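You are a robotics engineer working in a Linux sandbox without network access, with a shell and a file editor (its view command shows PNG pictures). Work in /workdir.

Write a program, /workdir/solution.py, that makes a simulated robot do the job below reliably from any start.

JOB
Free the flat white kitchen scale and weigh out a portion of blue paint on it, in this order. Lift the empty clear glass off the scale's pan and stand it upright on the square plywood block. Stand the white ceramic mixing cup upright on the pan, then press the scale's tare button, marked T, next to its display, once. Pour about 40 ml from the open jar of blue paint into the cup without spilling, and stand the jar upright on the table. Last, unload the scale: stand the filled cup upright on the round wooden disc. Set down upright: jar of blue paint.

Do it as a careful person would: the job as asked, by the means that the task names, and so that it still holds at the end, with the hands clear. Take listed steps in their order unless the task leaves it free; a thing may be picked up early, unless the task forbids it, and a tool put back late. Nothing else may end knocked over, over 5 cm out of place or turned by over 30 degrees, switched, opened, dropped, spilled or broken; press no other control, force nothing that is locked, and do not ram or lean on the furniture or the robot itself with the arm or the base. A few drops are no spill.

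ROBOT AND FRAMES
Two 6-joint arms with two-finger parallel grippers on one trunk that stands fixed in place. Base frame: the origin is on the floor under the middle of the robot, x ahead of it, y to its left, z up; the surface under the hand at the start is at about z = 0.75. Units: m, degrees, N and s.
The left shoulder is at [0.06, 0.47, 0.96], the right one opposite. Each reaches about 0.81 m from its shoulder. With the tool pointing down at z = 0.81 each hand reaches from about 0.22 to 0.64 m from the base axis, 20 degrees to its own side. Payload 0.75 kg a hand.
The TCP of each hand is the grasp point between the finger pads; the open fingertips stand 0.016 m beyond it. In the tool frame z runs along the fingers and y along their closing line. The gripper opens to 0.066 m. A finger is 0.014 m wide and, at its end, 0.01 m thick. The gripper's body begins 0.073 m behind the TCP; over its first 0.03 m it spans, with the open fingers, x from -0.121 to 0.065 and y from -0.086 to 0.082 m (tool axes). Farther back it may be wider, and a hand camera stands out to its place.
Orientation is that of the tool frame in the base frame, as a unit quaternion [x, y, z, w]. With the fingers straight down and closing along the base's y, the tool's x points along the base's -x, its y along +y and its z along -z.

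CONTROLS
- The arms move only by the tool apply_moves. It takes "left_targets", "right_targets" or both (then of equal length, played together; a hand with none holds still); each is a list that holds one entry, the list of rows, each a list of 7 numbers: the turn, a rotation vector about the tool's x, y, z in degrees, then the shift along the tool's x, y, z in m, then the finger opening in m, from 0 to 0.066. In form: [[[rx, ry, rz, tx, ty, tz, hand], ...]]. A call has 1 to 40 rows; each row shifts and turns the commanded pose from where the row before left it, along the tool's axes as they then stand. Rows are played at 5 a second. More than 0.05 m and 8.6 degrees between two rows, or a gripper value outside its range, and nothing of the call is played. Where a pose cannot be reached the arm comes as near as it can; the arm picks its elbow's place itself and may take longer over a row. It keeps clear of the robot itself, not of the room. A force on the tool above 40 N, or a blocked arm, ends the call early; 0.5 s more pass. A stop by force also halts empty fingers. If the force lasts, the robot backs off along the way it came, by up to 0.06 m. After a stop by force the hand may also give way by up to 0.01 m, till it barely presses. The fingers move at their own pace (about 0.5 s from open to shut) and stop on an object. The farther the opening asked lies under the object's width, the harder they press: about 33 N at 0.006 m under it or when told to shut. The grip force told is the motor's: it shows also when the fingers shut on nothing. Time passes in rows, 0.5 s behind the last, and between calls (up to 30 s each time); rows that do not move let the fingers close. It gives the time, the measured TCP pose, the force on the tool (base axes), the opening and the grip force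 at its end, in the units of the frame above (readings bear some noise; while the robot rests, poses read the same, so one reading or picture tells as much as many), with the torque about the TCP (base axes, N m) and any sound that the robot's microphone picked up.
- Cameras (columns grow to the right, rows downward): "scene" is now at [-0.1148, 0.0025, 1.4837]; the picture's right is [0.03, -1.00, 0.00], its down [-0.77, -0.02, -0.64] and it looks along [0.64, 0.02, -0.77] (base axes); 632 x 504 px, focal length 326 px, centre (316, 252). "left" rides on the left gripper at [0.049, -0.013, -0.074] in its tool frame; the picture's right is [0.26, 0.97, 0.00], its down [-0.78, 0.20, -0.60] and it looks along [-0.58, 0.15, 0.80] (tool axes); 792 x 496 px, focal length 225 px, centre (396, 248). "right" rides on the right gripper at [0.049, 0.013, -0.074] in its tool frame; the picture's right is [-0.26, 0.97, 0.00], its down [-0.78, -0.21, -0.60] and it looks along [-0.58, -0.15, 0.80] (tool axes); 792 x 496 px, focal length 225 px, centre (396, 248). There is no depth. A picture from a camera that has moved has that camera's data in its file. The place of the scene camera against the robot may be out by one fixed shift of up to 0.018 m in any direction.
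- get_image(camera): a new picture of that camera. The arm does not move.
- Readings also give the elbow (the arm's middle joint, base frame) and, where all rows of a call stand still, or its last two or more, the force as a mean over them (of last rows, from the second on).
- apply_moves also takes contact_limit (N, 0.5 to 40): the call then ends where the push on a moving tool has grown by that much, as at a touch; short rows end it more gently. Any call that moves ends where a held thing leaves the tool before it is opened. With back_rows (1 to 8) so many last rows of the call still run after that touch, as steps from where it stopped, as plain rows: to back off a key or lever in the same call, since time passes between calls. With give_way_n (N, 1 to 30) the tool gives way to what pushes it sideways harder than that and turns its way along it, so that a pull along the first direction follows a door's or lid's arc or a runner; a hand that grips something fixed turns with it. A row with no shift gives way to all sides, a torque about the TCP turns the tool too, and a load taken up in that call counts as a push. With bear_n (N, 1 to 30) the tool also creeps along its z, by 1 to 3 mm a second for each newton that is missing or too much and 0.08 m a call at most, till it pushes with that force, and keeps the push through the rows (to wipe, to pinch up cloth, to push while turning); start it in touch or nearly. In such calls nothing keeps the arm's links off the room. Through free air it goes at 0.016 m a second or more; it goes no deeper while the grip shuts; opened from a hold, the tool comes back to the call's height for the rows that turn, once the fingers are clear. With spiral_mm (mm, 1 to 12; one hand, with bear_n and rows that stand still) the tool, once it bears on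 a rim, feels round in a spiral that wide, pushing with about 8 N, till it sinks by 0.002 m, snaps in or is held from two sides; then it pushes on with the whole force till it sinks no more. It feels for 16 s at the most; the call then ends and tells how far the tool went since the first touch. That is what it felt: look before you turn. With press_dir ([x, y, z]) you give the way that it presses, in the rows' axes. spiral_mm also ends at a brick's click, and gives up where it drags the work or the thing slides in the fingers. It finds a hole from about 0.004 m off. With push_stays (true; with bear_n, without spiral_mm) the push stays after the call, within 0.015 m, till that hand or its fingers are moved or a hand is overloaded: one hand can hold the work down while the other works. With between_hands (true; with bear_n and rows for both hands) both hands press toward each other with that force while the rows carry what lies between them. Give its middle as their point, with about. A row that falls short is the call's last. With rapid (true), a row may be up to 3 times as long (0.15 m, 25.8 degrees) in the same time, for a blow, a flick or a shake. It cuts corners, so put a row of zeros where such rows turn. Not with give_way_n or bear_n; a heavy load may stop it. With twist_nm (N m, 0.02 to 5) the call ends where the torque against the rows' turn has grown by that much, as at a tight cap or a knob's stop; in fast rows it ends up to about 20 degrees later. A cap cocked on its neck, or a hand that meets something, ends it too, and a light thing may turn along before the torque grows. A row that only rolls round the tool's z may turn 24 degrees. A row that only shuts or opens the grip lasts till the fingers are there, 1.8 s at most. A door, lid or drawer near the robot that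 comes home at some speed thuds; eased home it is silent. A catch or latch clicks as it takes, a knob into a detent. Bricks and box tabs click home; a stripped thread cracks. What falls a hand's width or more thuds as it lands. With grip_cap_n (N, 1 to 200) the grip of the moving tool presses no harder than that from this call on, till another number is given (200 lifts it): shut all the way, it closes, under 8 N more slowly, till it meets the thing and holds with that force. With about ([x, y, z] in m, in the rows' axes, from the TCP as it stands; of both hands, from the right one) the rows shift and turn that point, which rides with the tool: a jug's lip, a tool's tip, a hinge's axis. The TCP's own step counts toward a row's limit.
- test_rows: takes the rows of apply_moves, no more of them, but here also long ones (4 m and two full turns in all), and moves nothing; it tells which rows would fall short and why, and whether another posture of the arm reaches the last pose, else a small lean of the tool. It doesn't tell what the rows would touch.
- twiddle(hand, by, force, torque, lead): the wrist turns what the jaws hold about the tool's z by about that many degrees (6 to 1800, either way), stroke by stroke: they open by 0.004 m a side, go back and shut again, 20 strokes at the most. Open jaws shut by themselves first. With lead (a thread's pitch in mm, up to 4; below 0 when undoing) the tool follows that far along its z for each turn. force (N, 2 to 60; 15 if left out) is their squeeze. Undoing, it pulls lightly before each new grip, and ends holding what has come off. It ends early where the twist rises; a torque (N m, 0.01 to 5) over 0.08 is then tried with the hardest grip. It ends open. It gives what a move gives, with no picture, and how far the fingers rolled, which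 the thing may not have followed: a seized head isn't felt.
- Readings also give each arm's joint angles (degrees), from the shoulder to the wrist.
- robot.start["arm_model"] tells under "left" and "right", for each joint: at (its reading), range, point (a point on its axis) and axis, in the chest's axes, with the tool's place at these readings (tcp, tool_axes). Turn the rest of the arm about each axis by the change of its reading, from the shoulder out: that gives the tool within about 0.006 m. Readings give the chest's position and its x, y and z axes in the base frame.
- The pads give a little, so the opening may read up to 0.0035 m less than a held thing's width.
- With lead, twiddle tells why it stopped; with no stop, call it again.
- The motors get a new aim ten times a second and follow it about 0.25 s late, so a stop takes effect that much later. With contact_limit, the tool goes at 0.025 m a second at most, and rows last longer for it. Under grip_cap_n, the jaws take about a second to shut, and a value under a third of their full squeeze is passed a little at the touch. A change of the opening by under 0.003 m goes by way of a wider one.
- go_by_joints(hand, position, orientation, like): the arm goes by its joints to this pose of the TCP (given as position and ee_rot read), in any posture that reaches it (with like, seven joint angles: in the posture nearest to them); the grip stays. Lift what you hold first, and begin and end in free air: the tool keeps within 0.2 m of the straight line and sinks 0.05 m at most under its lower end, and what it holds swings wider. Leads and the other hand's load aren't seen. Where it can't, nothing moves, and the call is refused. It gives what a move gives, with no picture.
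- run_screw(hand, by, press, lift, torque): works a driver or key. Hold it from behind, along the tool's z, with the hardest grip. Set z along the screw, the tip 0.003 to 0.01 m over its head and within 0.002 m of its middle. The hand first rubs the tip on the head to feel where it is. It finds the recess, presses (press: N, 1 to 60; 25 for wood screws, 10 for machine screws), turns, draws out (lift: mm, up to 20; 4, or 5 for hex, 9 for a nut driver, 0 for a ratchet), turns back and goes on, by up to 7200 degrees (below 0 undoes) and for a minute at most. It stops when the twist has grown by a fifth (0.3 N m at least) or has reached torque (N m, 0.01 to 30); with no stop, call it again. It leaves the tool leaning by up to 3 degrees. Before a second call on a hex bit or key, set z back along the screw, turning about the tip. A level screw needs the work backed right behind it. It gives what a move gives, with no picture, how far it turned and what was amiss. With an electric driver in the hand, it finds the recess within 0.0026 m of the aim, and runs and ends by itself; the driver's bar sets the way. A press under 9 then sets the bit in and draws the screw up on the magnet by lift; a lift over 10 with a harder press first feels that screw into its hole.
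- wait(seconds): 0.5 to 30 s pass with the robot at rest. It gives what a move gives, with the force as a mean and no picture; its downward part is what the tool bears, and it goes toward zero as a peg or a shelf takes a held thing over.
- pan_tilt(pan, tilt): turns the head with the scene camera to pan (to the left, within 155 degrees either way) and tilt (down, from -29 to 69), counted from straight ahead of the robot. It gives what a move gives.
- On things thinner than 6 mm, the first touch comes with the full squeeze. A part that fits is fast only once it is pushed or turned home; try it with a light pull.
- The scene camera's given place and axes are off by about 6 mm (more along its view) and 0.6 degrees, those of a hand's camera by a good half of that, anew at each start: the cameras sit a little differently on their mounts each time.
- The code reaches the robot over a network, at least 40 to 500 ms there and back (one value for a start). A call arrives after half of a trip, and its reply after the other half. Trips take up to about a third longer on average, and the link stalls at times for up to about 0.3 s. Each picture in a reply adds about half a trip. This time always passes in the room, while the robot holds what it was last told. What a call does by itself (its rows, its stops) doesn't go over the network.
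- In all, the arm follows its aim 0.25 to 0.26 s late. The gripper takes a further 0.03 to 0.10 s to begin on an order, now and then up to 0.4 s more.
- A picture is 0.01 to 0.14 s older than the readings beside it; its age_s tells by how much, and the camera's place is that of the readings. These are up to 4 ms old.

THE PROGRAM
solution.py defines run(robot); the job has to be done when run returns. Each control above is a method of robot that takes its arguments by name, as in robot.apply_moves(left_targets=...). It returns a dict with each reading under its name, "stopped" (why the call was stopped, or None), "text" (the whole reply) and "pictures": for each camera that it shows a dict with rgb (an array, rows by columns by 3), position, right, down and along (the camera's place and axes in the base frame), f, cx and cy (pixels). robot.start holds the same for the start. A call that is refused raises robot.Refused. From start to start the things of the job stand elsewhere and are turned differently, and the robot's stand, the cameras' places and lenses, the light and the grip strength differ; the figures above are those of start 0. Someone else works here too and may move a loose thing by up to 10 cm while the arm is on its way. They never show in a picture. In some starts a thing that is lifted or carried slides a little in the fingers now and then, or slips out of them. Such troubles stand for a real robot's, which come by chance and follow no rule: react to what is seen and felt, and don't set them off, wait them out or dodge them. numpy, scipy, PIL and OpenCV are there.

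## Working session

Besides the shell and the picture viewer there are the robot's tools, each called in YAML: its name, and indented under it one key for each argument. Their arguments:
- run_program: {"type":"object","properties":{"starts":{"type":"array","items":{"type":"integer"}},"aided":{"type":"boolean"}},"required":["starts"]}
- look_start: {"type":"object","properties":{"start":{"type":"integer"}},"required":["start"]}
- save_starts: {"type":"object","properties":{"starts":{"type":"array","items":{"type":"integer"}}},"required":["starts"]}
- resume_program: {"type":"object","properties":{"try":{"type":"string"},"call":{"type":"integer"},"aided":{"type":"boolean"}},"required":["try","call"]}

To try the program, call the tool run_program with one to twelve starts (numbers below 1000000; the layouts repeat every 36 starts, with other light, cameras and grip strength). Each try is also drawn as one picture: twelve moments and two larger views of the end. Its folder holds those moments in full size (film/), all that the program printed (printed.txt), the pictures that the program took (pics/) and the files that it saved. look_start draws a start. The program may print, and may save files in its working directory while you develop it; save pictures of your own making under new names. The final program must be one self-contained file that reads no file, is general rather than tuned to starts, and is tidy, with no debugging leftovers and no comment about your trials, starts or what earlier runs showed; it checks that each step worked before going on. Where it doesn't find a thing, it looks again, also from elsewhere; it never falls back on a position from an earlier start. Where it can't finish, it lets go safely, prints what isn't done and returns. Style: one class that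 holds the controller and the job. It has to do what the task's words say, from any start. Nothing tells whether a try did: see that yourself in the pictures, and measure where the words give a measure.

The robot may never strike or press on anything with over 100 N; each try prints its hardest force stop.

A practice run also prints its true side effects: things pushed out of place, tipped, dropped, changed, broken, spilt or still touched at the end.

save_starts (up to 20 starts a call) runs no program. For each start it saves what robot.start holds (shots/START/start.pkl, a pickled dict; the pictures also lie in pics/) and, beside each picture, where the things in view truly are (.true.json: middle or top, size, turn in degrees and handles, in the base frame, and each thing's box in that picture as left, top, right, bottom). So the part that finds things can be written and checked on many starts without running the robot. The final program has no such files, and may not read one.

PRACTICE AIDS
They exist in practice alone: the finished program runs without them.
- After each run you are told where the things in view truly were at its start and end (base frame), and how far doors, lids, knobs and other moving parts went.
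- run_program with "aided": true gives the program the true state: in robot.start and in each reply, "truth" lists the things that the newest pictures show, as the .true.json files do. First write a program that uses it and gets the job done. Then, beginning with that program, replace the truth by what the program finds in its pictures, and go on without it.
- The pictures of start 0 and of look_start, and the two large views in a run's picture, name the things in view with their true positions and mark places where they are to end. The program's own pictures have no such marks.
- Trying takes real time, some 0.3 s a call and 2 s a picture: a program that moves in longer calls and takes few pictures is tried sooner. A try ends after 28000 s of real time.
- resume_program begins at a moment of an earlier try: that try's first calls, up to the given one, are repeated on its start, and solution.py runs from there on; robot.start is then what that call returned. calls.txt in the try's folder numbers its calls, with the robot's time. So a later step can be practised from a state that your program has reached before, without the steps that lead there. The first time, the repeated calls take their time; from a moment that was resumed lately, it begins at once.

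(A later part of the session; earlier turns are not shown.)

View /tmp/m.png

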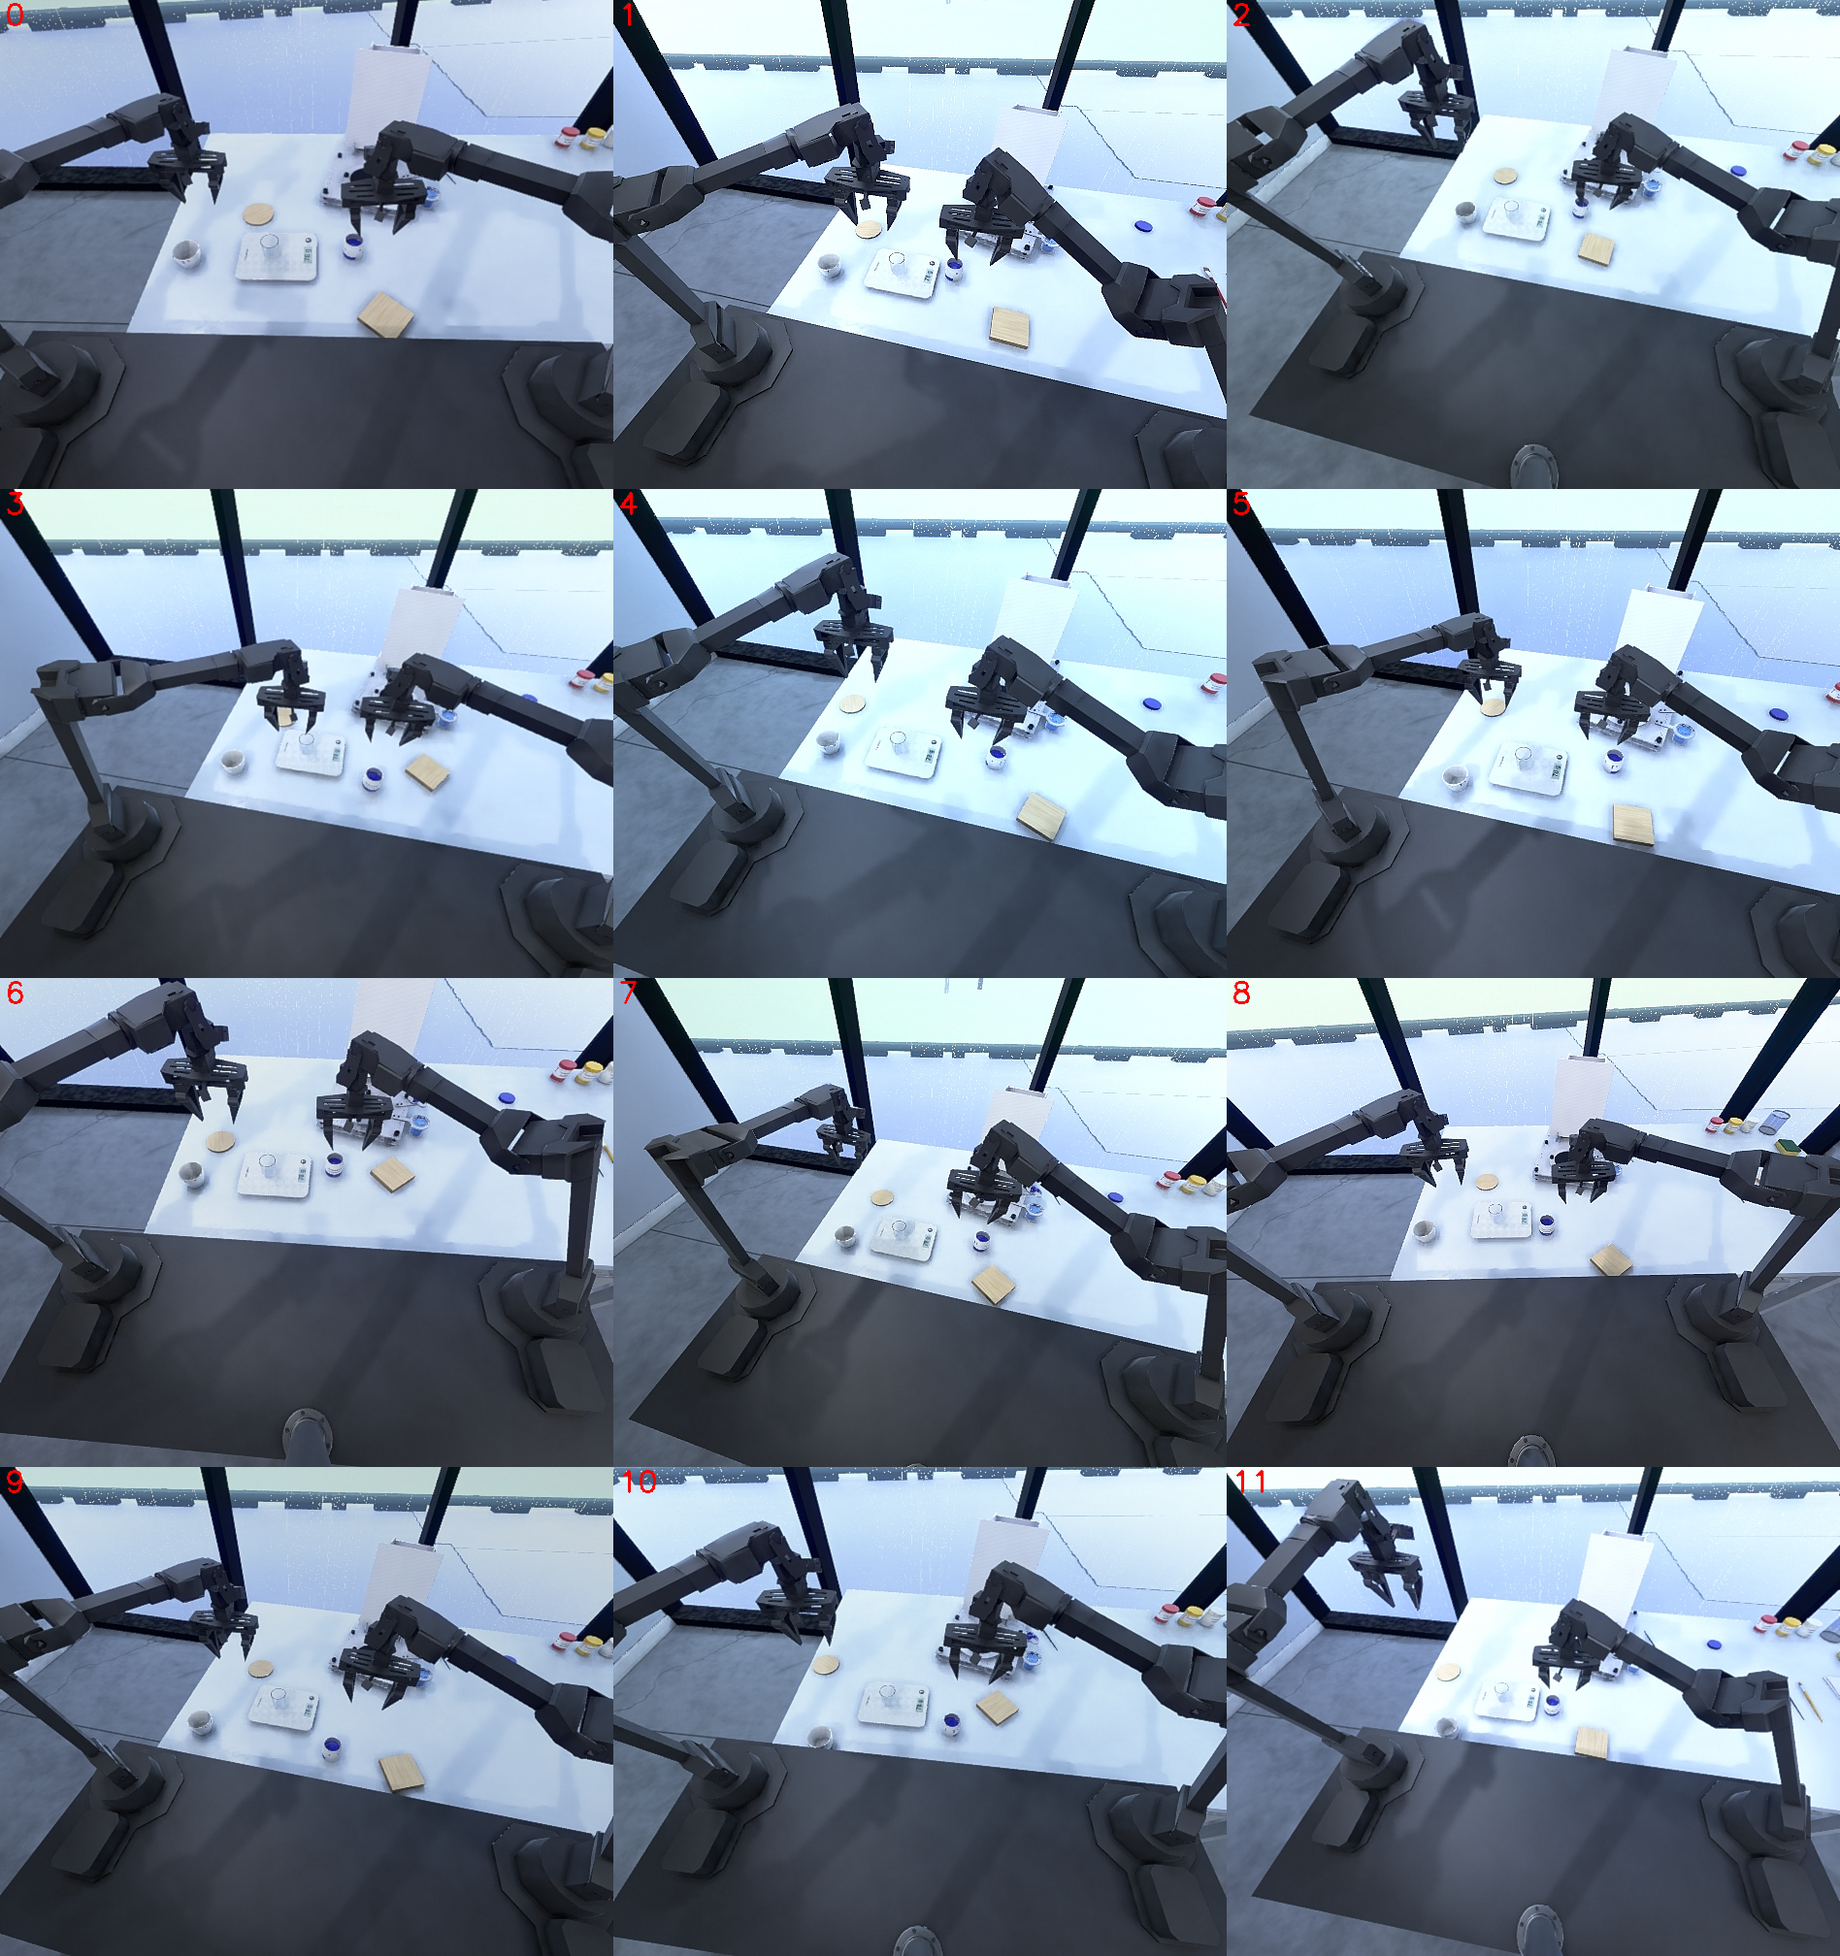

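```bash
cd /workdir; python3 -c "
import pickle,numpy as np,cv2,json
ims=[]
for s in [0,11,7,16,21,34]:
    d=pickle.load(open(f'shots/{s}/start.pkl','rb'))
    im=d['pictures']['scene']['rgb'][...,::-1].copy()
    T={t['name']:t for t in json.load(open(f'shots/{s}/pics/000_scene.true.json'))['things']}
    b=T['kitchen scale']['box'];cx=(b[0]+b[2])//2;cy=(b[1]+b[3])//2
    im=im[cy-75:cy+85,cx-130:cx+170]
    im=cv2.resize(im,None,fx=3,fy=3,interpolation=cv2.INTER_CUBIC)
    cv2.putText(im,str(s),(5,25),0,1,(0,0,255),2)
    ims.append(im)
cv2.imwrite('/tmp/m.png',np.vstack([np.hstack(ims[i*2:i*2+2]) for i in range(3)]))
ims=[]
for s in [0,3,7,11,16,21]:
    d=pickle.load(open(f'shots/{s}/start.pkl','rb'))
    im=d['pictures']['left']['rgb'][...,::-1].copy()
    cv2.putText(im,str(s),(5,25),0,1,(0,0,255),2)
    ims.append(im)
cv2.imwrite('/tmp/m2.png',np.vstack([np.hstack(ims[i*2:i*2+2]) for i in range(3)]))
"
```

```text
(no output)
```

View /tmp/m.png

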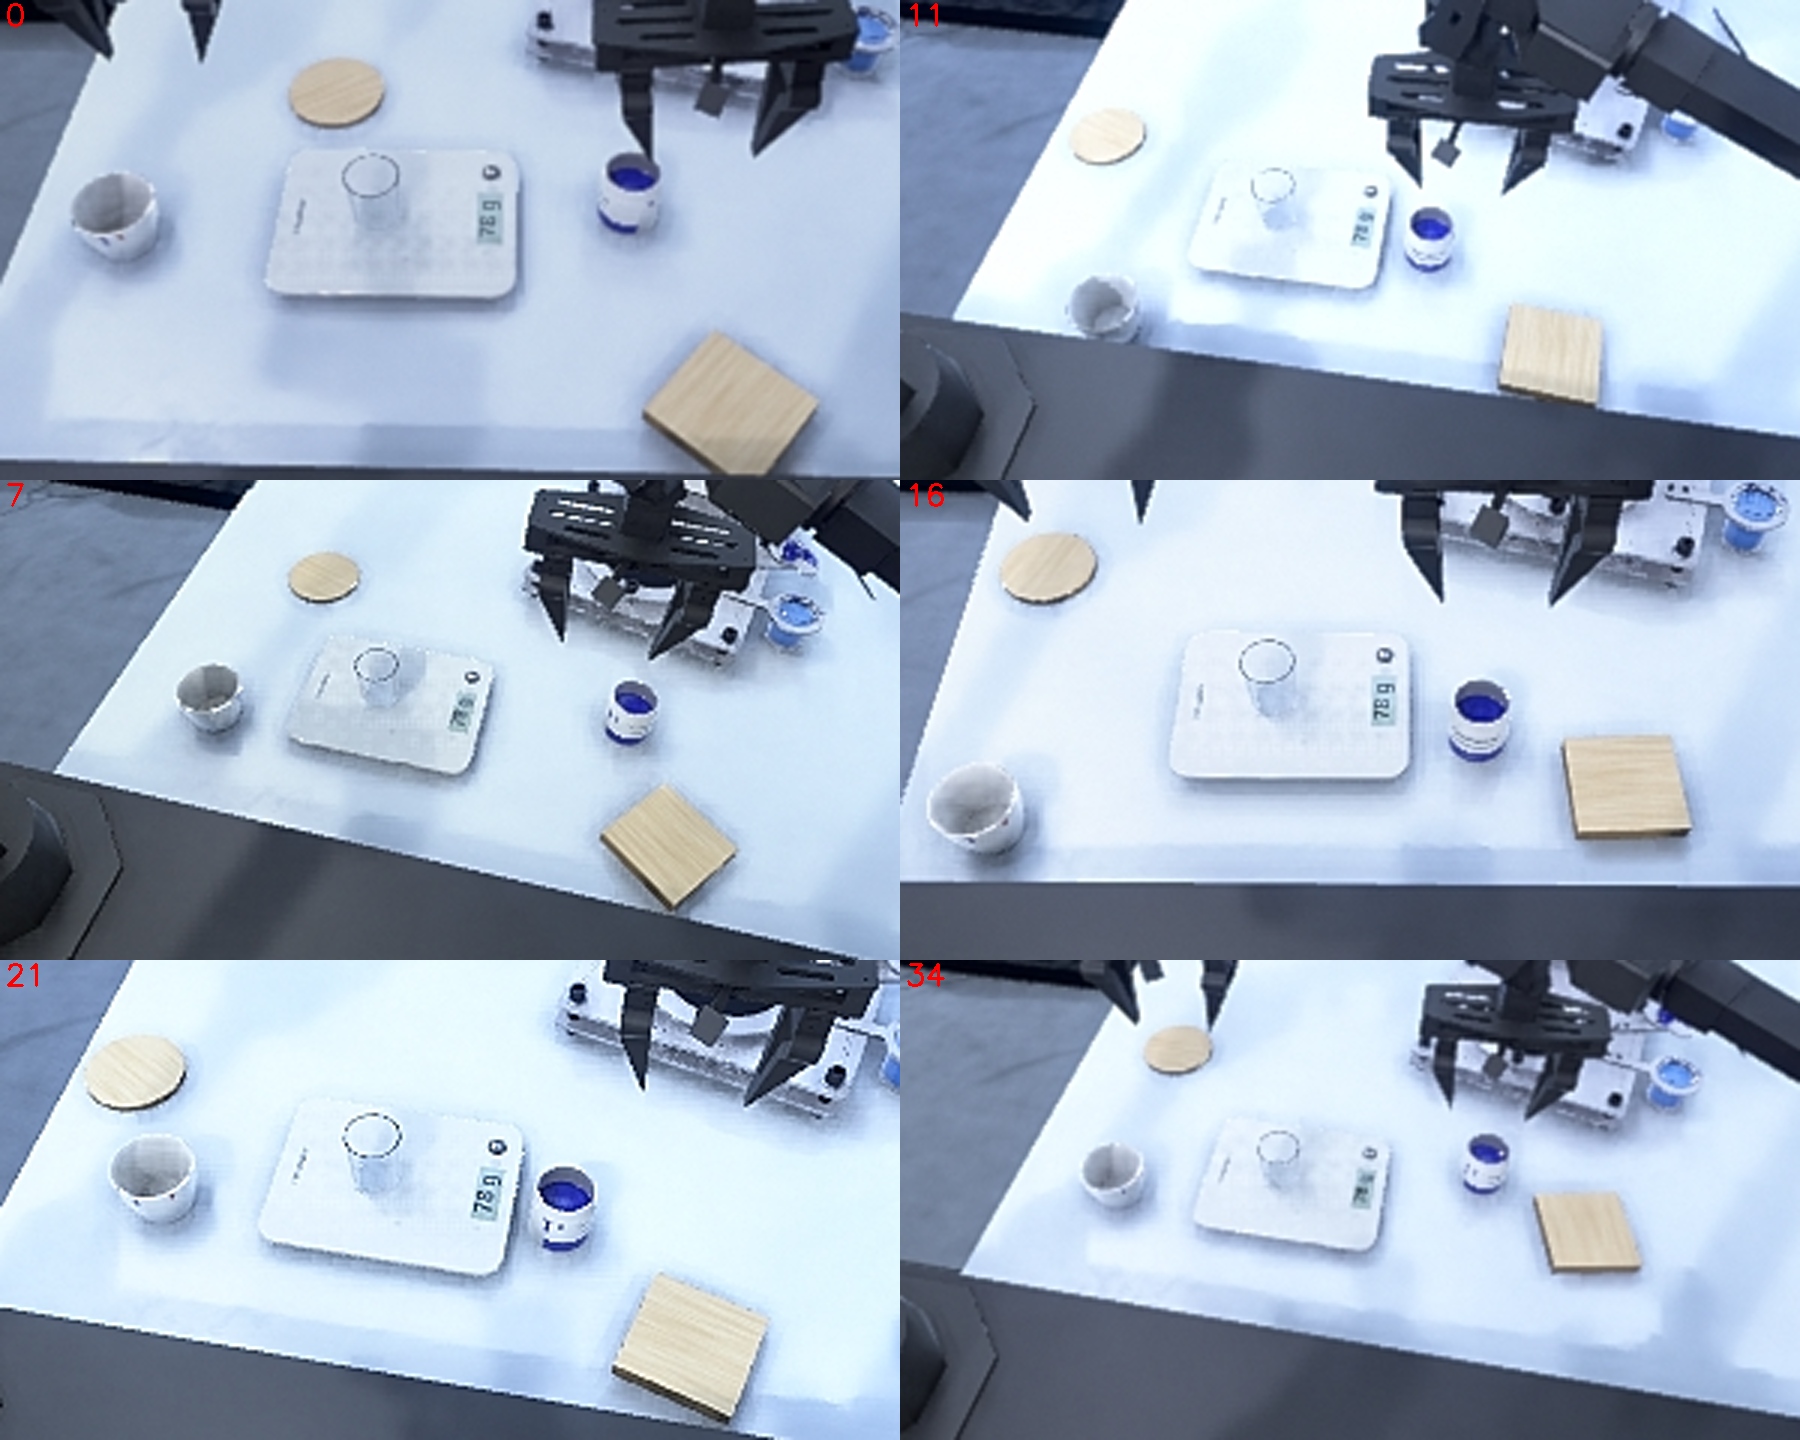

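View /tmp/m2.png

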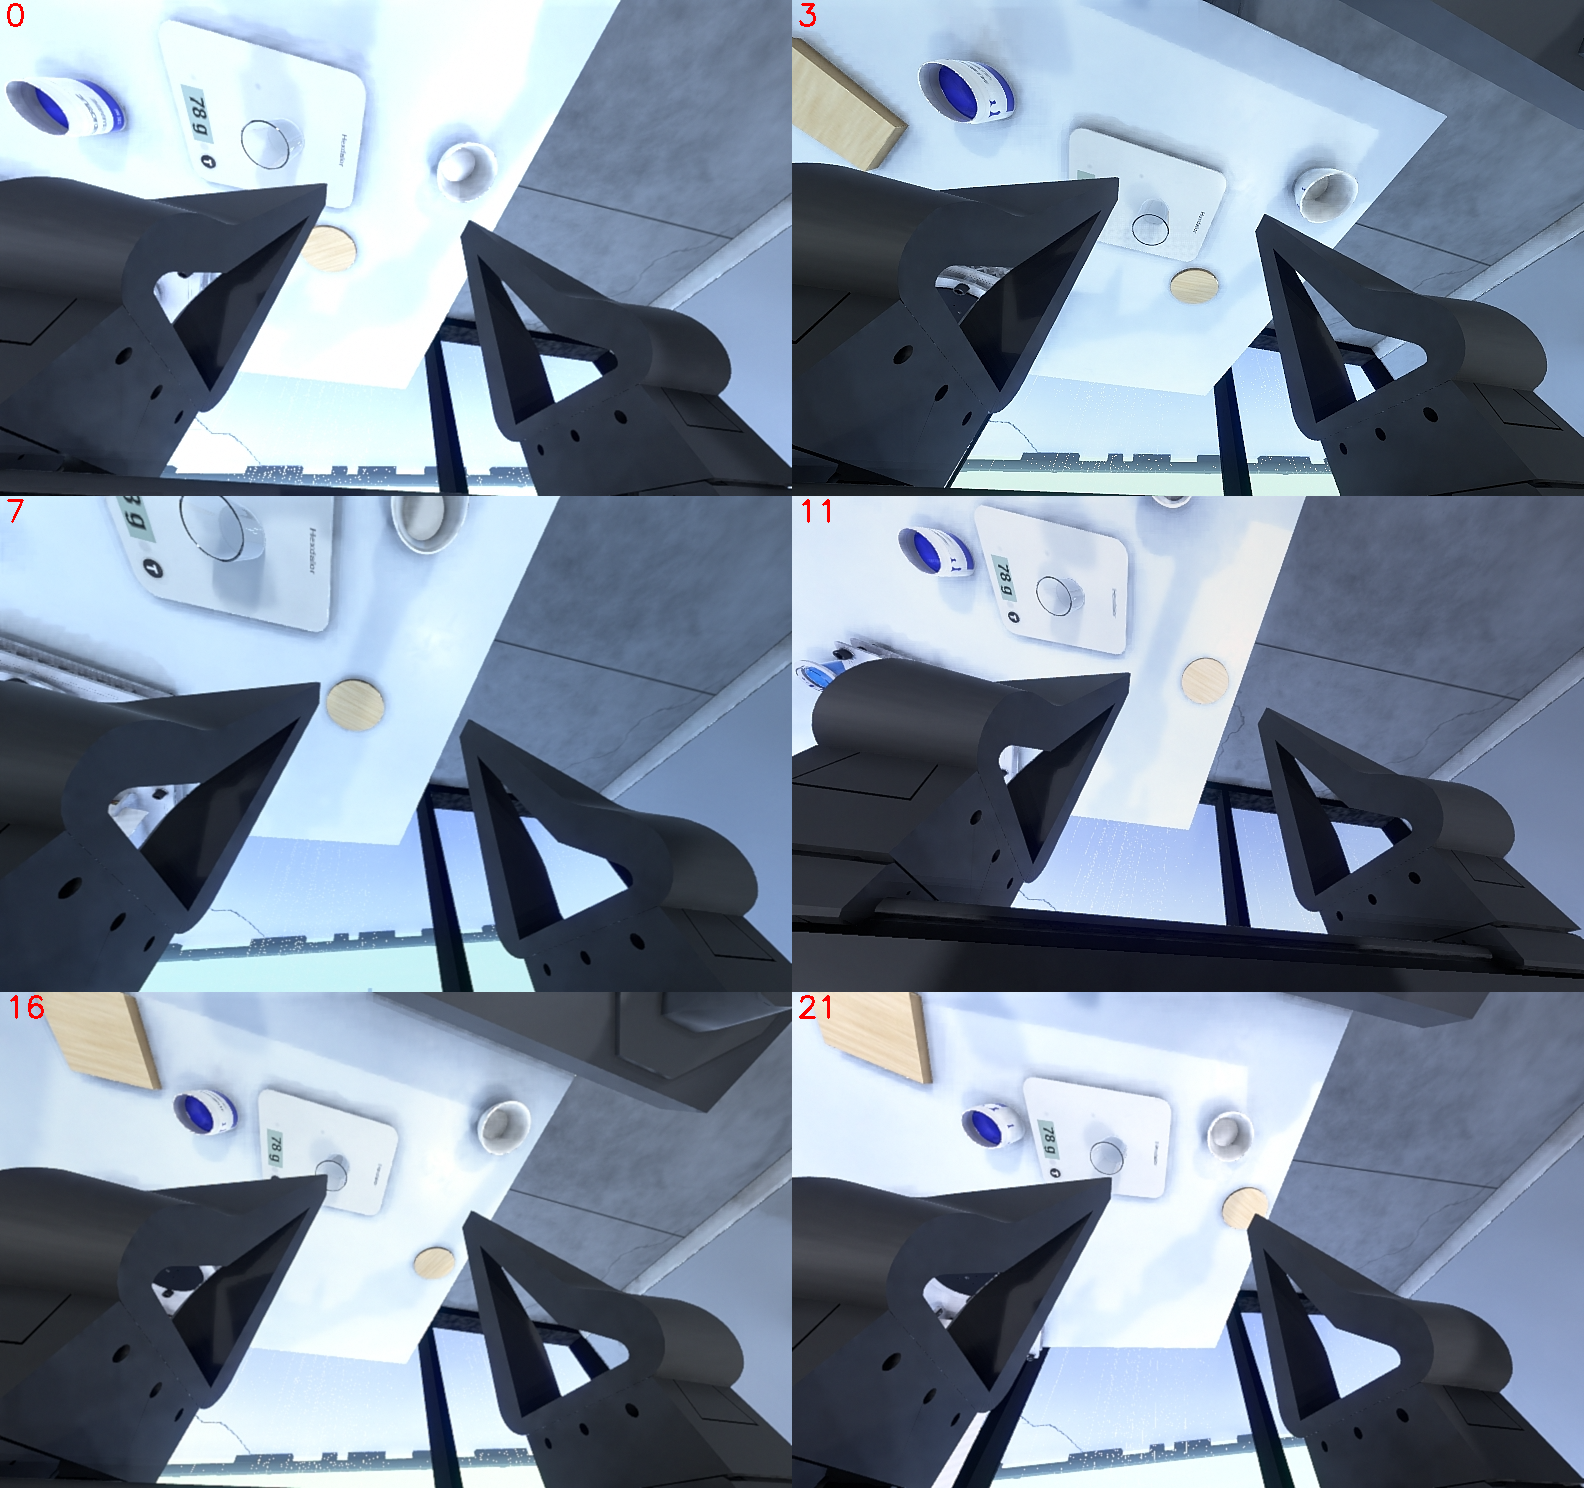

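```bash
cd /workdir; cat > solution.py <<'E'
import numpy as np, pickle, os, time
from scipy.spatial.transform import Rotation as Rot
LOG=[]
def run(robot):
    print(os.getcwd(), os.listdir('.'), [a for a in dir(robot) if not a.startswith('_')])
    print(os.path.exists('/workdir/tab.py'))
    def rec(tag,r):
        LOG.append((tag,{k:v for k,v in r.items()}))
        print(tag, 't',r.get('time_s'), r.get('left_position'), r.get('left_ee_rot'), r.get('left_ft_force'), r.get('left_width'), r.get('stopped'), list(r.get('pictures',{})))
        return r
    rec('start',robot.start)
    z=[0,0,0,0,0,0,0.066]
    r=rec('zero',robot.apply_moves(left_targets=[[z]]))
    print(r['text'])
    print(r.get('truth'))
    rec('zero',robot.apply_moves(left_targets=[[z]]))
    rec('x+',robot.apply_moves(left_targets=[[[0,0,0,0.02,0,0,0.066]]*4]))
    rec('zero',robot.apply_moves(left_targets=[[z]]))
    rec('zero',robot.apply_moves(left_targets=[[z]]))
    rec('y',robot.apply_moves(left_targets=[[[0,0,0,0,-0.02,0,0.066]]*4]))
    rec('z',robot.apply_moves(left_targets=[[[0,0,0,0,0,0.02,0.066]]*4]))
    r=rec('wait',robot.wait(seconds=1))
    print(r['text'])
    for i in range(5):
        rec('z1mm',robot.apply_moves(left_targets=[[[0,0,0,0,0,-0.001,0.066]]]))
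    for i in range(5):
        rec('x1mm',robot.apply_moves(left_targets=[[[0,0,0,0.001,0,0,0.066]]]))
    r=rec('img',robot.get_image(camera='left'))
    print(r['text'])
    rec('close',robot.apply_moves(left_targets=[[[0,0,0,0,0,0,0.0]]]))
    rec('img',robot.get_image(camera='left'))
    r=robot.test_rows(left_targets=[[[0,0,0,-0.3,0,0,0.066]]])
    print(r)
    r=rec('pt',robot.pan_tilt(pan=10,tilt=52))
    print(r['text'])
    pickle.dump(LOG,open('log.pkl','wb'))
E
```

```text
(no output)
```

run_program:
  starts: [0]
  aided: true

```text
start 0: the program ran to its end; ended at 23 s after 23 calls; force stops 0; side effects: none; picture: runs/004_start0/film.png
truly, at the start (base frame, m): spare rinse glass middle [0.45, 0.118, 0.797], turned -90.0 degrees; plywood block middle [0.265, -0.182, 0.759], turned 139.0 degrees; mixing cup middle [0.434, 0.35, 0.776], turned 161.0 degrees; kitchen scale pan top [0.45, 0.118, 0.768], turned 0.0 degrees; kitchen scale tare button middle [0.505, 0.014, 0.769], slid to -0.0 (shut 0.0, open 0.002); jar of blue paint middle [0.471, -0.114, 0.781], turned 171.0 degrees; white table top [0.669, -0.462, 0.75], turned -90.0 degrees; wooden disc middle [0.627, 0.179, 0.754], turned 122.0 degrees; kitchen scale middle [0.45, 0.1, 0.759], turned 0.0 degrees; black turntable middle [0.736, -0.182, 0.813], turned to -0.0 degrees (shut 0.0, open 360.0)
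truly, at the end (base frame, m): spare rinse glass middle [0.45, 0.118, 0.797], turned -90.0 degrees; plywood block middle [0.265, -0.182, 0.759], turned 139.0 degrees; mixing cup middle [0.434, 0.35, 0.776], turned 161.0 degrees; kitchen scale pan top [0.45, 0.118, 0.768], turned 0.0 degrees; kitchen scale tare button middle [0.505, 0.014, 0.769], slid to -0.0 (shut 0.0, open 0.002); jar of blue paint middle [0.471, -0.114, 0.781], turned 171.0 degrees; white table top [0.669, -0.462, 0.75], turned -90.0 degrees; wooden disc middle [0.627, 0.179, 0.754], turned 122.0 degrees; kitchen scale middle [0.45, 0.1, 0.759], turned 0.0 degrees; black turntable middle [0.736, -0.182, 0.813], turned to -0.0 degrees (shut 0.0, open 360.0)
truly, parts that move: kitchen scale tare button slides from 0 (shut) to 2 (open) mm: -0 at the start, -0 to -0 on the way, -0 at the end; black turntable turns from 0 (shut) to 360 (open) degrees: -0 at the start, -0 to -0 on the way, -0 at the end
 stretched; short by 0.077 m and 0.0 degrees; no clear posture reaches the last pose from here)', 'left hand would fall short': 'row 1 (row 1: the arm is stretched; short by 0.077 m and 0.0 degrees; no clear posture reaches the last pose from here)', 'truth': [{'name': 'spare rinse glass', 'centre': [0.45, 0.118, 0.797], 'size': [0.05, 0.049, 0.058], 'yaw': -90.0, 'tilt': 0, 'foot_top_z': [0.768, 0.826]}, {'name': 'plywood block', 'centre': [0.265, -0.182, 0.759], 'size': [0.1, 0.1, 0.018], 'yaw': 139.0, 'tilt': 0, 'foot_top_z': [0.75, 0.768]}, {'name': 'mixing cup', 'centre': [0.434, 0.35, 0.776], 'size': [0.074, 0.072, 0.053], 'yaw': 161.0, 'tilt': 0, 'foot_top_z': [0.75, 0.803]}, {'name': 'kitchen scale pan', 'top': [0.45, 0.118, 0.768], 'size': [0.146, 0.14], 'yaw': 0.0}, {'name': 'kitchen scale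 tare button', 'centre': [0.505, 0.014, 0.769], 'handles': [[0.505, 0.014, 0.771]], 'moves': 'slides', 'axis': [0.0, 0.0, -1.0], 'now': -0.0, 'shut_open': [0.0, 0.002]}, {'name': 'jar of blue paint', 'centre': [0.471, -0.114, 0.781], 'size': [0.055, 0.055, 0.062], 'yaw': 171.0, 'tilt': 0, 'foot_top_z': [0.75, 0.812]}, {'name': 'white table', 'top': [0.669, -0.462, 0.75], 'size': [1.789, 0.874], 'yaw': -90.0}, {'name': 'wooden disc', 'centre': [0.627, 0.179, 0.754], 'size': [0.1, 0.1, 0.009], 'yaw': 122.0, 'tilt': 0, 'foot_top_z': [0.75, 0.759]}, {'name': 'kitchen scale', 'centre': [0.45, 0.1, 0.759], 'size': [0.17, 0.22, 0.018], 'yaw': 0.0, 'tilt': 0, 'foot_top_z': [0.75, 0.768]}, {'name': 'black turntable', 'centre': [0.736, -0.182, 0.813], 'moves': 'turns', 'axis': [0.0, 0.0, 1.0], 'pivot': [0.736, -0.182, 0.81], 'now': -0.0, 'shut_open': [0.0, 360.0]}], 'pictures': {}}
pt t 22.5 [0.3351, 0.1735, 0.9308] [0.0, 1.0, 0.008, -0.004] [5.9, -5.6, 0.9] 0.0 None []
time_s: 22.5
left_position: [0.3351, 0.1735, 0.9308]
left_ee_rot: [0.0, 1.0, 0.008, -0.004]
left_ft_force: [5.9, -5.6, 0.9]
left_moment: [0.12, 0.21, -0.04]
left_width: 0.0
left_grasp_force: 25.4
left_joint angles: [47.2, 13.5, 0.0, 97.5, -0.2, 70.1, 47.3]
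left_elbow: [0.1446, 0.3778, 1.241]
right_position: [0.3305, -0.1269, 1.0075]
right_ee_rot: [-0.001, 1.0, -0.004, -0.004]
right_ft_force: [0.1, -0.7, 0.3]
right_moment: [-0.08, 0.08, 0.0]
right_width: 0.0664
right_grasp_force: 0.1
right_joint angles: [51.7, 15.9, 0.0, 78.8, 0.1, 85.8, 51.6]
right_elbow: [0.1465, -0.36, 1.2288]
chest position: [0.0002, 0.0, 0.96]
chest axes: [[1.0, 0.0, 0.0], [0.0, 1.0, 0.0], [0.0, 0.0, 1.0]]
head pan, tilt: [10.0, 52.0]
```

```bash
cd /workdir; ls -R runs/004_start0 | head -60; cut -c1-260 runs/004_start0/printed.txt | head -80; cat runs/004_start0/calls.txt | cut -c1-200 | head
```

```text
runs/004_start0:
calls.txt
film
film.png
log.pkl
pics
printed.txt
solution.py

runs/004_start0/film:
00_0s.png
01_0s.png
02_5s.png
03_5s.png
04_11s.png
05_11s.png
06_16s.png
07_16s.png
08_23s.png
09_23s.png
10_23s.png
11_23s.png

runs/004_start0/pics:
000_left.json
000_left.png
000_right.json
000_right.png
000_scene.json
000_scene.png
022_left.json
022_left.png
024_left.json
024_left.png
/workdir/runs/004_start0 ['.link', 'solution.py', 'printed.txt', 'pics'] ['Refused', 'start']
True
start t 0.0 [0.4199, 0.2521, 1.0077] [0.0, 1.0, 0.003, -0.005] [0.4, 0.8, 0.0] 0.066 None ['scene', 'right', 'left']
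zero t 1.0 [0.4199, 0.2521, 1.0077] [0.0, 1.0, 0.003, -0.005] [-1.8, 1.5, -1.7] 0.066 None []
time_s: 1.0
left_position: [0.4199, 0.2521, 1.0077]
left_ee_rot: [0.0, 1.0, 0.003, -0.005]
left_ft_force: [-1.8, 1.5, -1.7]
left_mean force: [-2.24, 1.05, -1.36]
left_moment: [-0.13, -0.07, -0.02]
left_width: 0.066
left_grasp_force: 0.1
left_joint angles: [31.2, 12.9, 0.0, 83.2, 0.0, 84.6, 31.1]
left_elbow: [0.1642, 0.4066, 1.2371]
right_position: [0.3305, -0.1271, 1.0077]
right_ee_rot: [-0.001, 1.0, -0.004, -0.004]
right_ft_force: [6.3, 7.7, 5.1]
right_mean force: [6.1, 7.36, 4.8]
right_moment: [-0.27, 0.3, -0.01]
right_width: 0.0664
right_grasp_force: 0.0
right_joint angles: [51.7, 16.0, 0.0, 78.7, 0.2, 86.0, 51.6]
right_elbow: [0.1465, -0.36, 1.2288]
left joints allow a turn about the tool's z of: [200.0, -140.0]
chest position: [0.0002, 0.0, 0.96]
chest axes: [[1.0, 0.0, 0.0], [0.0, 1.0, 0.0], [0.0, 0.0, 1.0]]
head pan, tilt: [1.6, 50.1]
[{'name': 'spare rinse glass', 'centre': [0.45, 0.118, 0.797], 'size': [0.05, 0.049, 0.058], 'yaw': -90.0, 'tilt': 0, 'foot_top_z': [0.768, 0.826]}, {'name': 'plywood block', 'centre': [0.265, -0.182, 0.759], 'size': [0.1, 0.1, 0.018], 'yaw': 139.0, 'tilt': 0,
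zero t 1.9 [0.4199, 0.2521, 1.0077] [0.0, 1.0, 0.003, -0.005] [-2.1, 1.6, -1.5] 0.066 None []
x+ t 3.4 [0.3422, 0.2504, 1.0053] [0.0, 1.0, 0.009, -0.01] [13.3, -9.5, 4.3] 0.066 None []
zero t 4.3 [0.3413, 0.2507, 1.0048] [0.0, 1.0, 0.01, -0.01] [12.5, -9.2, 4.5] 0.066 None []
zero t 5.2 [0.3412, 0.2507, 1.0047] [0.0, 1.0, 0.01, -0.01] [13.0, -9.2, 4.0] 0.066 None []
y t 6.7 [0.3415, 0.1761, 1.01] [0.0, 1.0, 0.004, -0.002] [-10.4, 11.0, -6.3] 0.066 None []
z t 8.2 [0.3415, 0.1732, 0.9353] [0.0, 1.0, 0.001, 0.002] [2.7, -2.6, 6.2] 0.066 None []
wait t 9.9 [0.3412, 0.1739, 0.9343] [0.0, 1.0, 0.002, 0.001] [1.9, -2.4, 5.7] 0.066 None []
time_s: 9.9
left_position: [0.3412, 0.1739, 0.9343]
left_ee_rot: [0.0, 1.0, 0.002, 0.001]
left_ft_force: [1.9, -2.4, 5.7]
left_mean force: [2.17, -2.34, 6.14]
left_moment: [0.21, 0.26, 0.05]
left_width: 0.066
left_grasp_force: 0.1
left_joint angles: [46.6, 13.4, 0.0, 96.9, -0.2, 69.8, 46.6]
left_elbow: [0.1464, 0.378, 1.2373]
right_position: [0.3303, -0.1271, 1.0073]
right_ee_rot: [-0.001, 1.0, -0.004, -0.004]
right_ft_force: [-0.1, 0.4, -0.3]
right_mean force: [-0.11, -0.25, 0.4]
right_moment: [-0.19, 0.18, 0.0]
right_width: 0.0664
right_grasp_force: 0.2
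right_joint angles: [51.7, 16.0, 0.0, 78.8, 0.1, 85.9, 51.6]
right_elbow: [0.1465, -0.36, 1.2288]
chest position: [0.0002, 0.0, 0.96]
chest axes: [[1.0, 0.0, 0.0], [0.0, 1.0, 0.0], [0.0, 0.0, 1.0]]
head pan, tilt: [1.6, 50.1]
z1mm t 10.9 [0.3411, 0.1739, 0.934] [0.0, 1.0, 0.002, 0.001] [1.2, -0.5, 5.1] 0.066 None []
z1mm t 11.8 [0.341, 0.1739, 0.9331] [0.0, 1.0, 0.003, 0.0] [-5.5, 7.0, -1.3] 0.066 None []
z1mm t 12.7 [0.3407, 0.1736, 0.9331] [0.0, 1.0, 0.003, 0.0] [-1.7, 3.8, 1.4] 0.066 None []
z1mm t 13.6 [0.3399, 0.1739, 0.9332] [0.0, 1.0, 0.005, -0.002] [-7.1, 8.4, -3.1] 0.066 None []
z1mm t 14.5 [0.3398, 0.174, 0.9333] [0.0, 1.0, 0.005, -0.002] [-4.2, 4.7, -1.8] 0.066 None []
x1mm t 15.4 [0.3394, 0.174, 0.9333] [0.0, 1.0, 0.005, -0.003] [-1.6, 1.8, -1.4] 0.066 None []
x1mm t 16.3 [0.339, 0.1741, 0.9332] [0.0, 1.0, 0.006, -0.003] [8.7, -7.3, 3.6] 0.066 None []
x1mm t 17.2 [0.3381, 0.1737, 0.933] [0.0, 1.0, 0.006, -0.003] [5.3, -4.5, 0.5] 0.066 None []
x1mm t 18.1 [0.3371, 0.1729, 0.9327] [0.0, 1.0, 0.006, -0.003] [7.4, -6.8, 3.3] 0.066 None []
x1mm t 19.0 [0.336, 0.1733, 0.932] [0.0, 1.0, 0.007, -0.004] [8.1, -8.1, 2.8] 0.066 None []
img t None None None None None None ['left']
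taken
close t 20.8 [0.3353, 0.1735, 0.9309] [-0.001, 1.0, 0.008, -0.004] [8.0, -5.7, 1.9] 0.0 None []
img t None None None None None None ['left']
{'stopped': None, 'text': 'left hand would fall short: row 1 (row 1: the arm is stretched; short by 0.077 m and 0.0 degrees; no clear posture reaches the last pose from here)', 'left hand would fall short': 'row 1 (row 1: the arm is stretched; short by 0.077 m
pt t 22.5 [0.3351, 0.1735, 0.9308] [0.0, 1.0, 0.008, -0.004] [5.9, -5.6, 0.9] 0.0 None []
time_s: 22.5
left_position: [0.3351, 0.1735, 0.9308]
left_ee_rot: [0.0, 1.0, 0.008, -0.004]
left_ft_force: [5.9, -5.6, 0.9]
left_moment: [0.12, 0.21, -0.04]
left_width: 0.0
left_grasp_force: 25.4
1 1.0 s apply_moves
2 1.9 s apply_moves
3 3.4 s apply_moves
4 4.3 s apply_moves
5 5.2 s apply_moves
6 6.7 s apply_moves
7 8.2 s apply_moves
8 9.9 s wait
9 10.9 s apply_moves
10 11.8 s apply_moves
```

```bash
mkdir -p /workdir/dev; cd /workdir; cat > dev/base.py <<'E'
import numpy as np, pickle, os
from scipy.spatial.transform import Rotation as Rot
SH={'left':np.array([0.06,0.47,0.96]),'right':np.array([0.06,-0.47,0.96])}
def Rz(a): return Rot.from_euler('z',a,degrees=True).as_matrix()
def Ry(a): return Rot.from_euler('y',a,degrees=True).as_matrix()
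def Rx(a): return Rot.from_euler('x',a,degrees=True).as_matrix()
DOWN=np.diag([-1.,1,-1])
def att(head,lean=0,side=0): return Rz(head)@Rx(side)@Ry(-lean)@DOWN
def radial(h,p): d=np.array(p[:2])-SH[h][:2]; return np.degrees(np.arctan2(d[1],d[0]))
class Logger:
    def __init__(s,robot): s.r=robot; s.log=[('start',{},robot.start)]; s.start=robot.start; s.Refused=robot.Refused
    def __getattr__(s,n):
        f=getattr(s.r,n)
        def g(**k):
            r=f(**k); s.log.append((n,k,r)); return r
        return g
    def note(s,tag,**k): s.log.append(('note',dict(tag=tag,**k),{}))
    def save(s): pickle.dump(s.log,open('log.pkl','wb'))
class Dev:
    def __init__(s,robot):
        s.r=Logger(robot); s.st=robot.start
        s.cmd={h:s.pose(h) for h in SH}; s.w={h:0.066 for h in SH}
        s.T={}; s.upd(robot.start)
    def upd(s,r):
        if 'left_position' in r: s.st=r
        for t in r.get('truth',[]): s.T[t['name']]=t
        return r
    def c(s,n): t=s.T[n]; return np.array(t.get('centre',t.get('top')))
    def pose(s,h): return np.array(s.st[h+'_position']),Rot.from_quat(s.st[h+'_ee_rot']).as_matrix()
    def rows(s,h,pts,step,turn):
        p,R=s.cmd[h]; rows=[]
        for p1,R1 in pts:
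            p1=np.array(p1,float); rv=Rot.from_matrix(R.T@R1).as_rotvec()
            n=max(1,int(np.ceil(max(np.linalg.norm(p1-p)/step,np.degrees(np.linalg.norm(rv))/turn))))
            for i in range(n):
                Ri=R@Rot.from_rotvec(rv*i/n).as_matrix()
                rows.append([*np.degrees(rv/n),*(Ri.T@(p1-p)/n),s.w[h]])
            p,R=p1,R1
        s.cmd[h]=(p,R); return [[float(x) for x in r] for r in rows]
    def go(s,h,*pts,step=0.03,turn=7,hold=0,**kw):
        rows=s.rows(h,pts,step,turn)+[[0]*6+[s.w[h]]]*hold
        for i in range(0,len(rows),40):
            r=s.upd(s.r.apply_moves(**{h+'_targets':[rows[i:i+40]]},**kw))
            if r['stopped']: print('STOPPED',r['stopped']); s.cmd[h]=s.pose(h); break
        s.r.note('cmd',hand=h,cmd=s.cmd[h])
        return r
    def err(s,h,p=None,R=None):
        pm,Rm=s.pose(h)
        if p is None: p,R=s.cmd[h]
        return np.round((pm-p)*1000,1),np.round(np.degrees(Rot.from_matrix(Rm@R.T).as_rotvec()),1)
    def settle(s,h,p,R,n=2):
        for i in range(n):
            pm,Rm=s.pose(h); pc,Rc=s.cmd[h]
            if np.linalg.norm(pm-p)<0.0015: break
            s.go(h,(pc+0.8*(p-pm),Rc),hold=1)
    def grip(s,h,w,**kw):
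        s.w[h]=w; r=s.upd(s.r.apply_moves(**{h+'_targets':[[[0]*6+[w]]*2]},**kw)); print('grip',h,w,r[h+'_width'],r[h+'_grasp_force']); return r
    def pic(s,c,tag=''):
        r=s.upd(s.r.get_image(camera=c)); s.r.note('pic',cam=c,name=tag,st={k:v for k,v in s.st.items() if k not in('pictures','arm_model')},T=dict(s.T)); return r['pictures'][c]
E
cat > solution.py <<'E'
import sys; sys.path.insert(0,'/workdir/dev')
from base import *
def run(robot):
    d=Dev(robot); rng=np.random.default_rng(1)
    S=d.c('kitchen scale')
    try:
        d.go('right',([0.28,-0.35,1.05],att(20)))
        d.go('left',([0.28,0.4,1.05],att(-20)))
        d.pic('scene')
        for h in ['left','right']:
            for i in range(16):
                for _ in range(1000):
                    lean=rng.uniform(-10,50)
                    p=S+[rng.uniform(-0.2,0.1),rng.uniform(-0.3,0.25),rng.uniform(0.13,0.25)]
                    hd=radial(h,p)+rng.uniform(-40,40)
                    R=att(hd,lean); w=p-0.2*R[:,2]
                    cam=p+R@[0.049,0,-0.074]; v=R.T@(S+[0,-0.06,0]-cam); v/=np.linalg.norm(v)
                    if 0.3<np.linalg.norm(w-SH[h])<0.585 and p[0]>0.27 and p[0]<0.52 and -0.5<v[0]<0.05 and abs(v[1])<0.5 and v[2]>0: break
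                d.go(h,(p,R)); e1=d.err(h)
                d.upd(d.r.wait(seconds=0.6)); print(h,i,p.round(3),round(hd),round(lean),*e1,*d.err(h),d.st[h+'_ft_force'])
                d.pic(h)
            d.go(h,([0.28,0.4 if h=='left' else -0.35,1.05],att(0)))
    finally: d.r.save()
E
```

```text
(no output)
```

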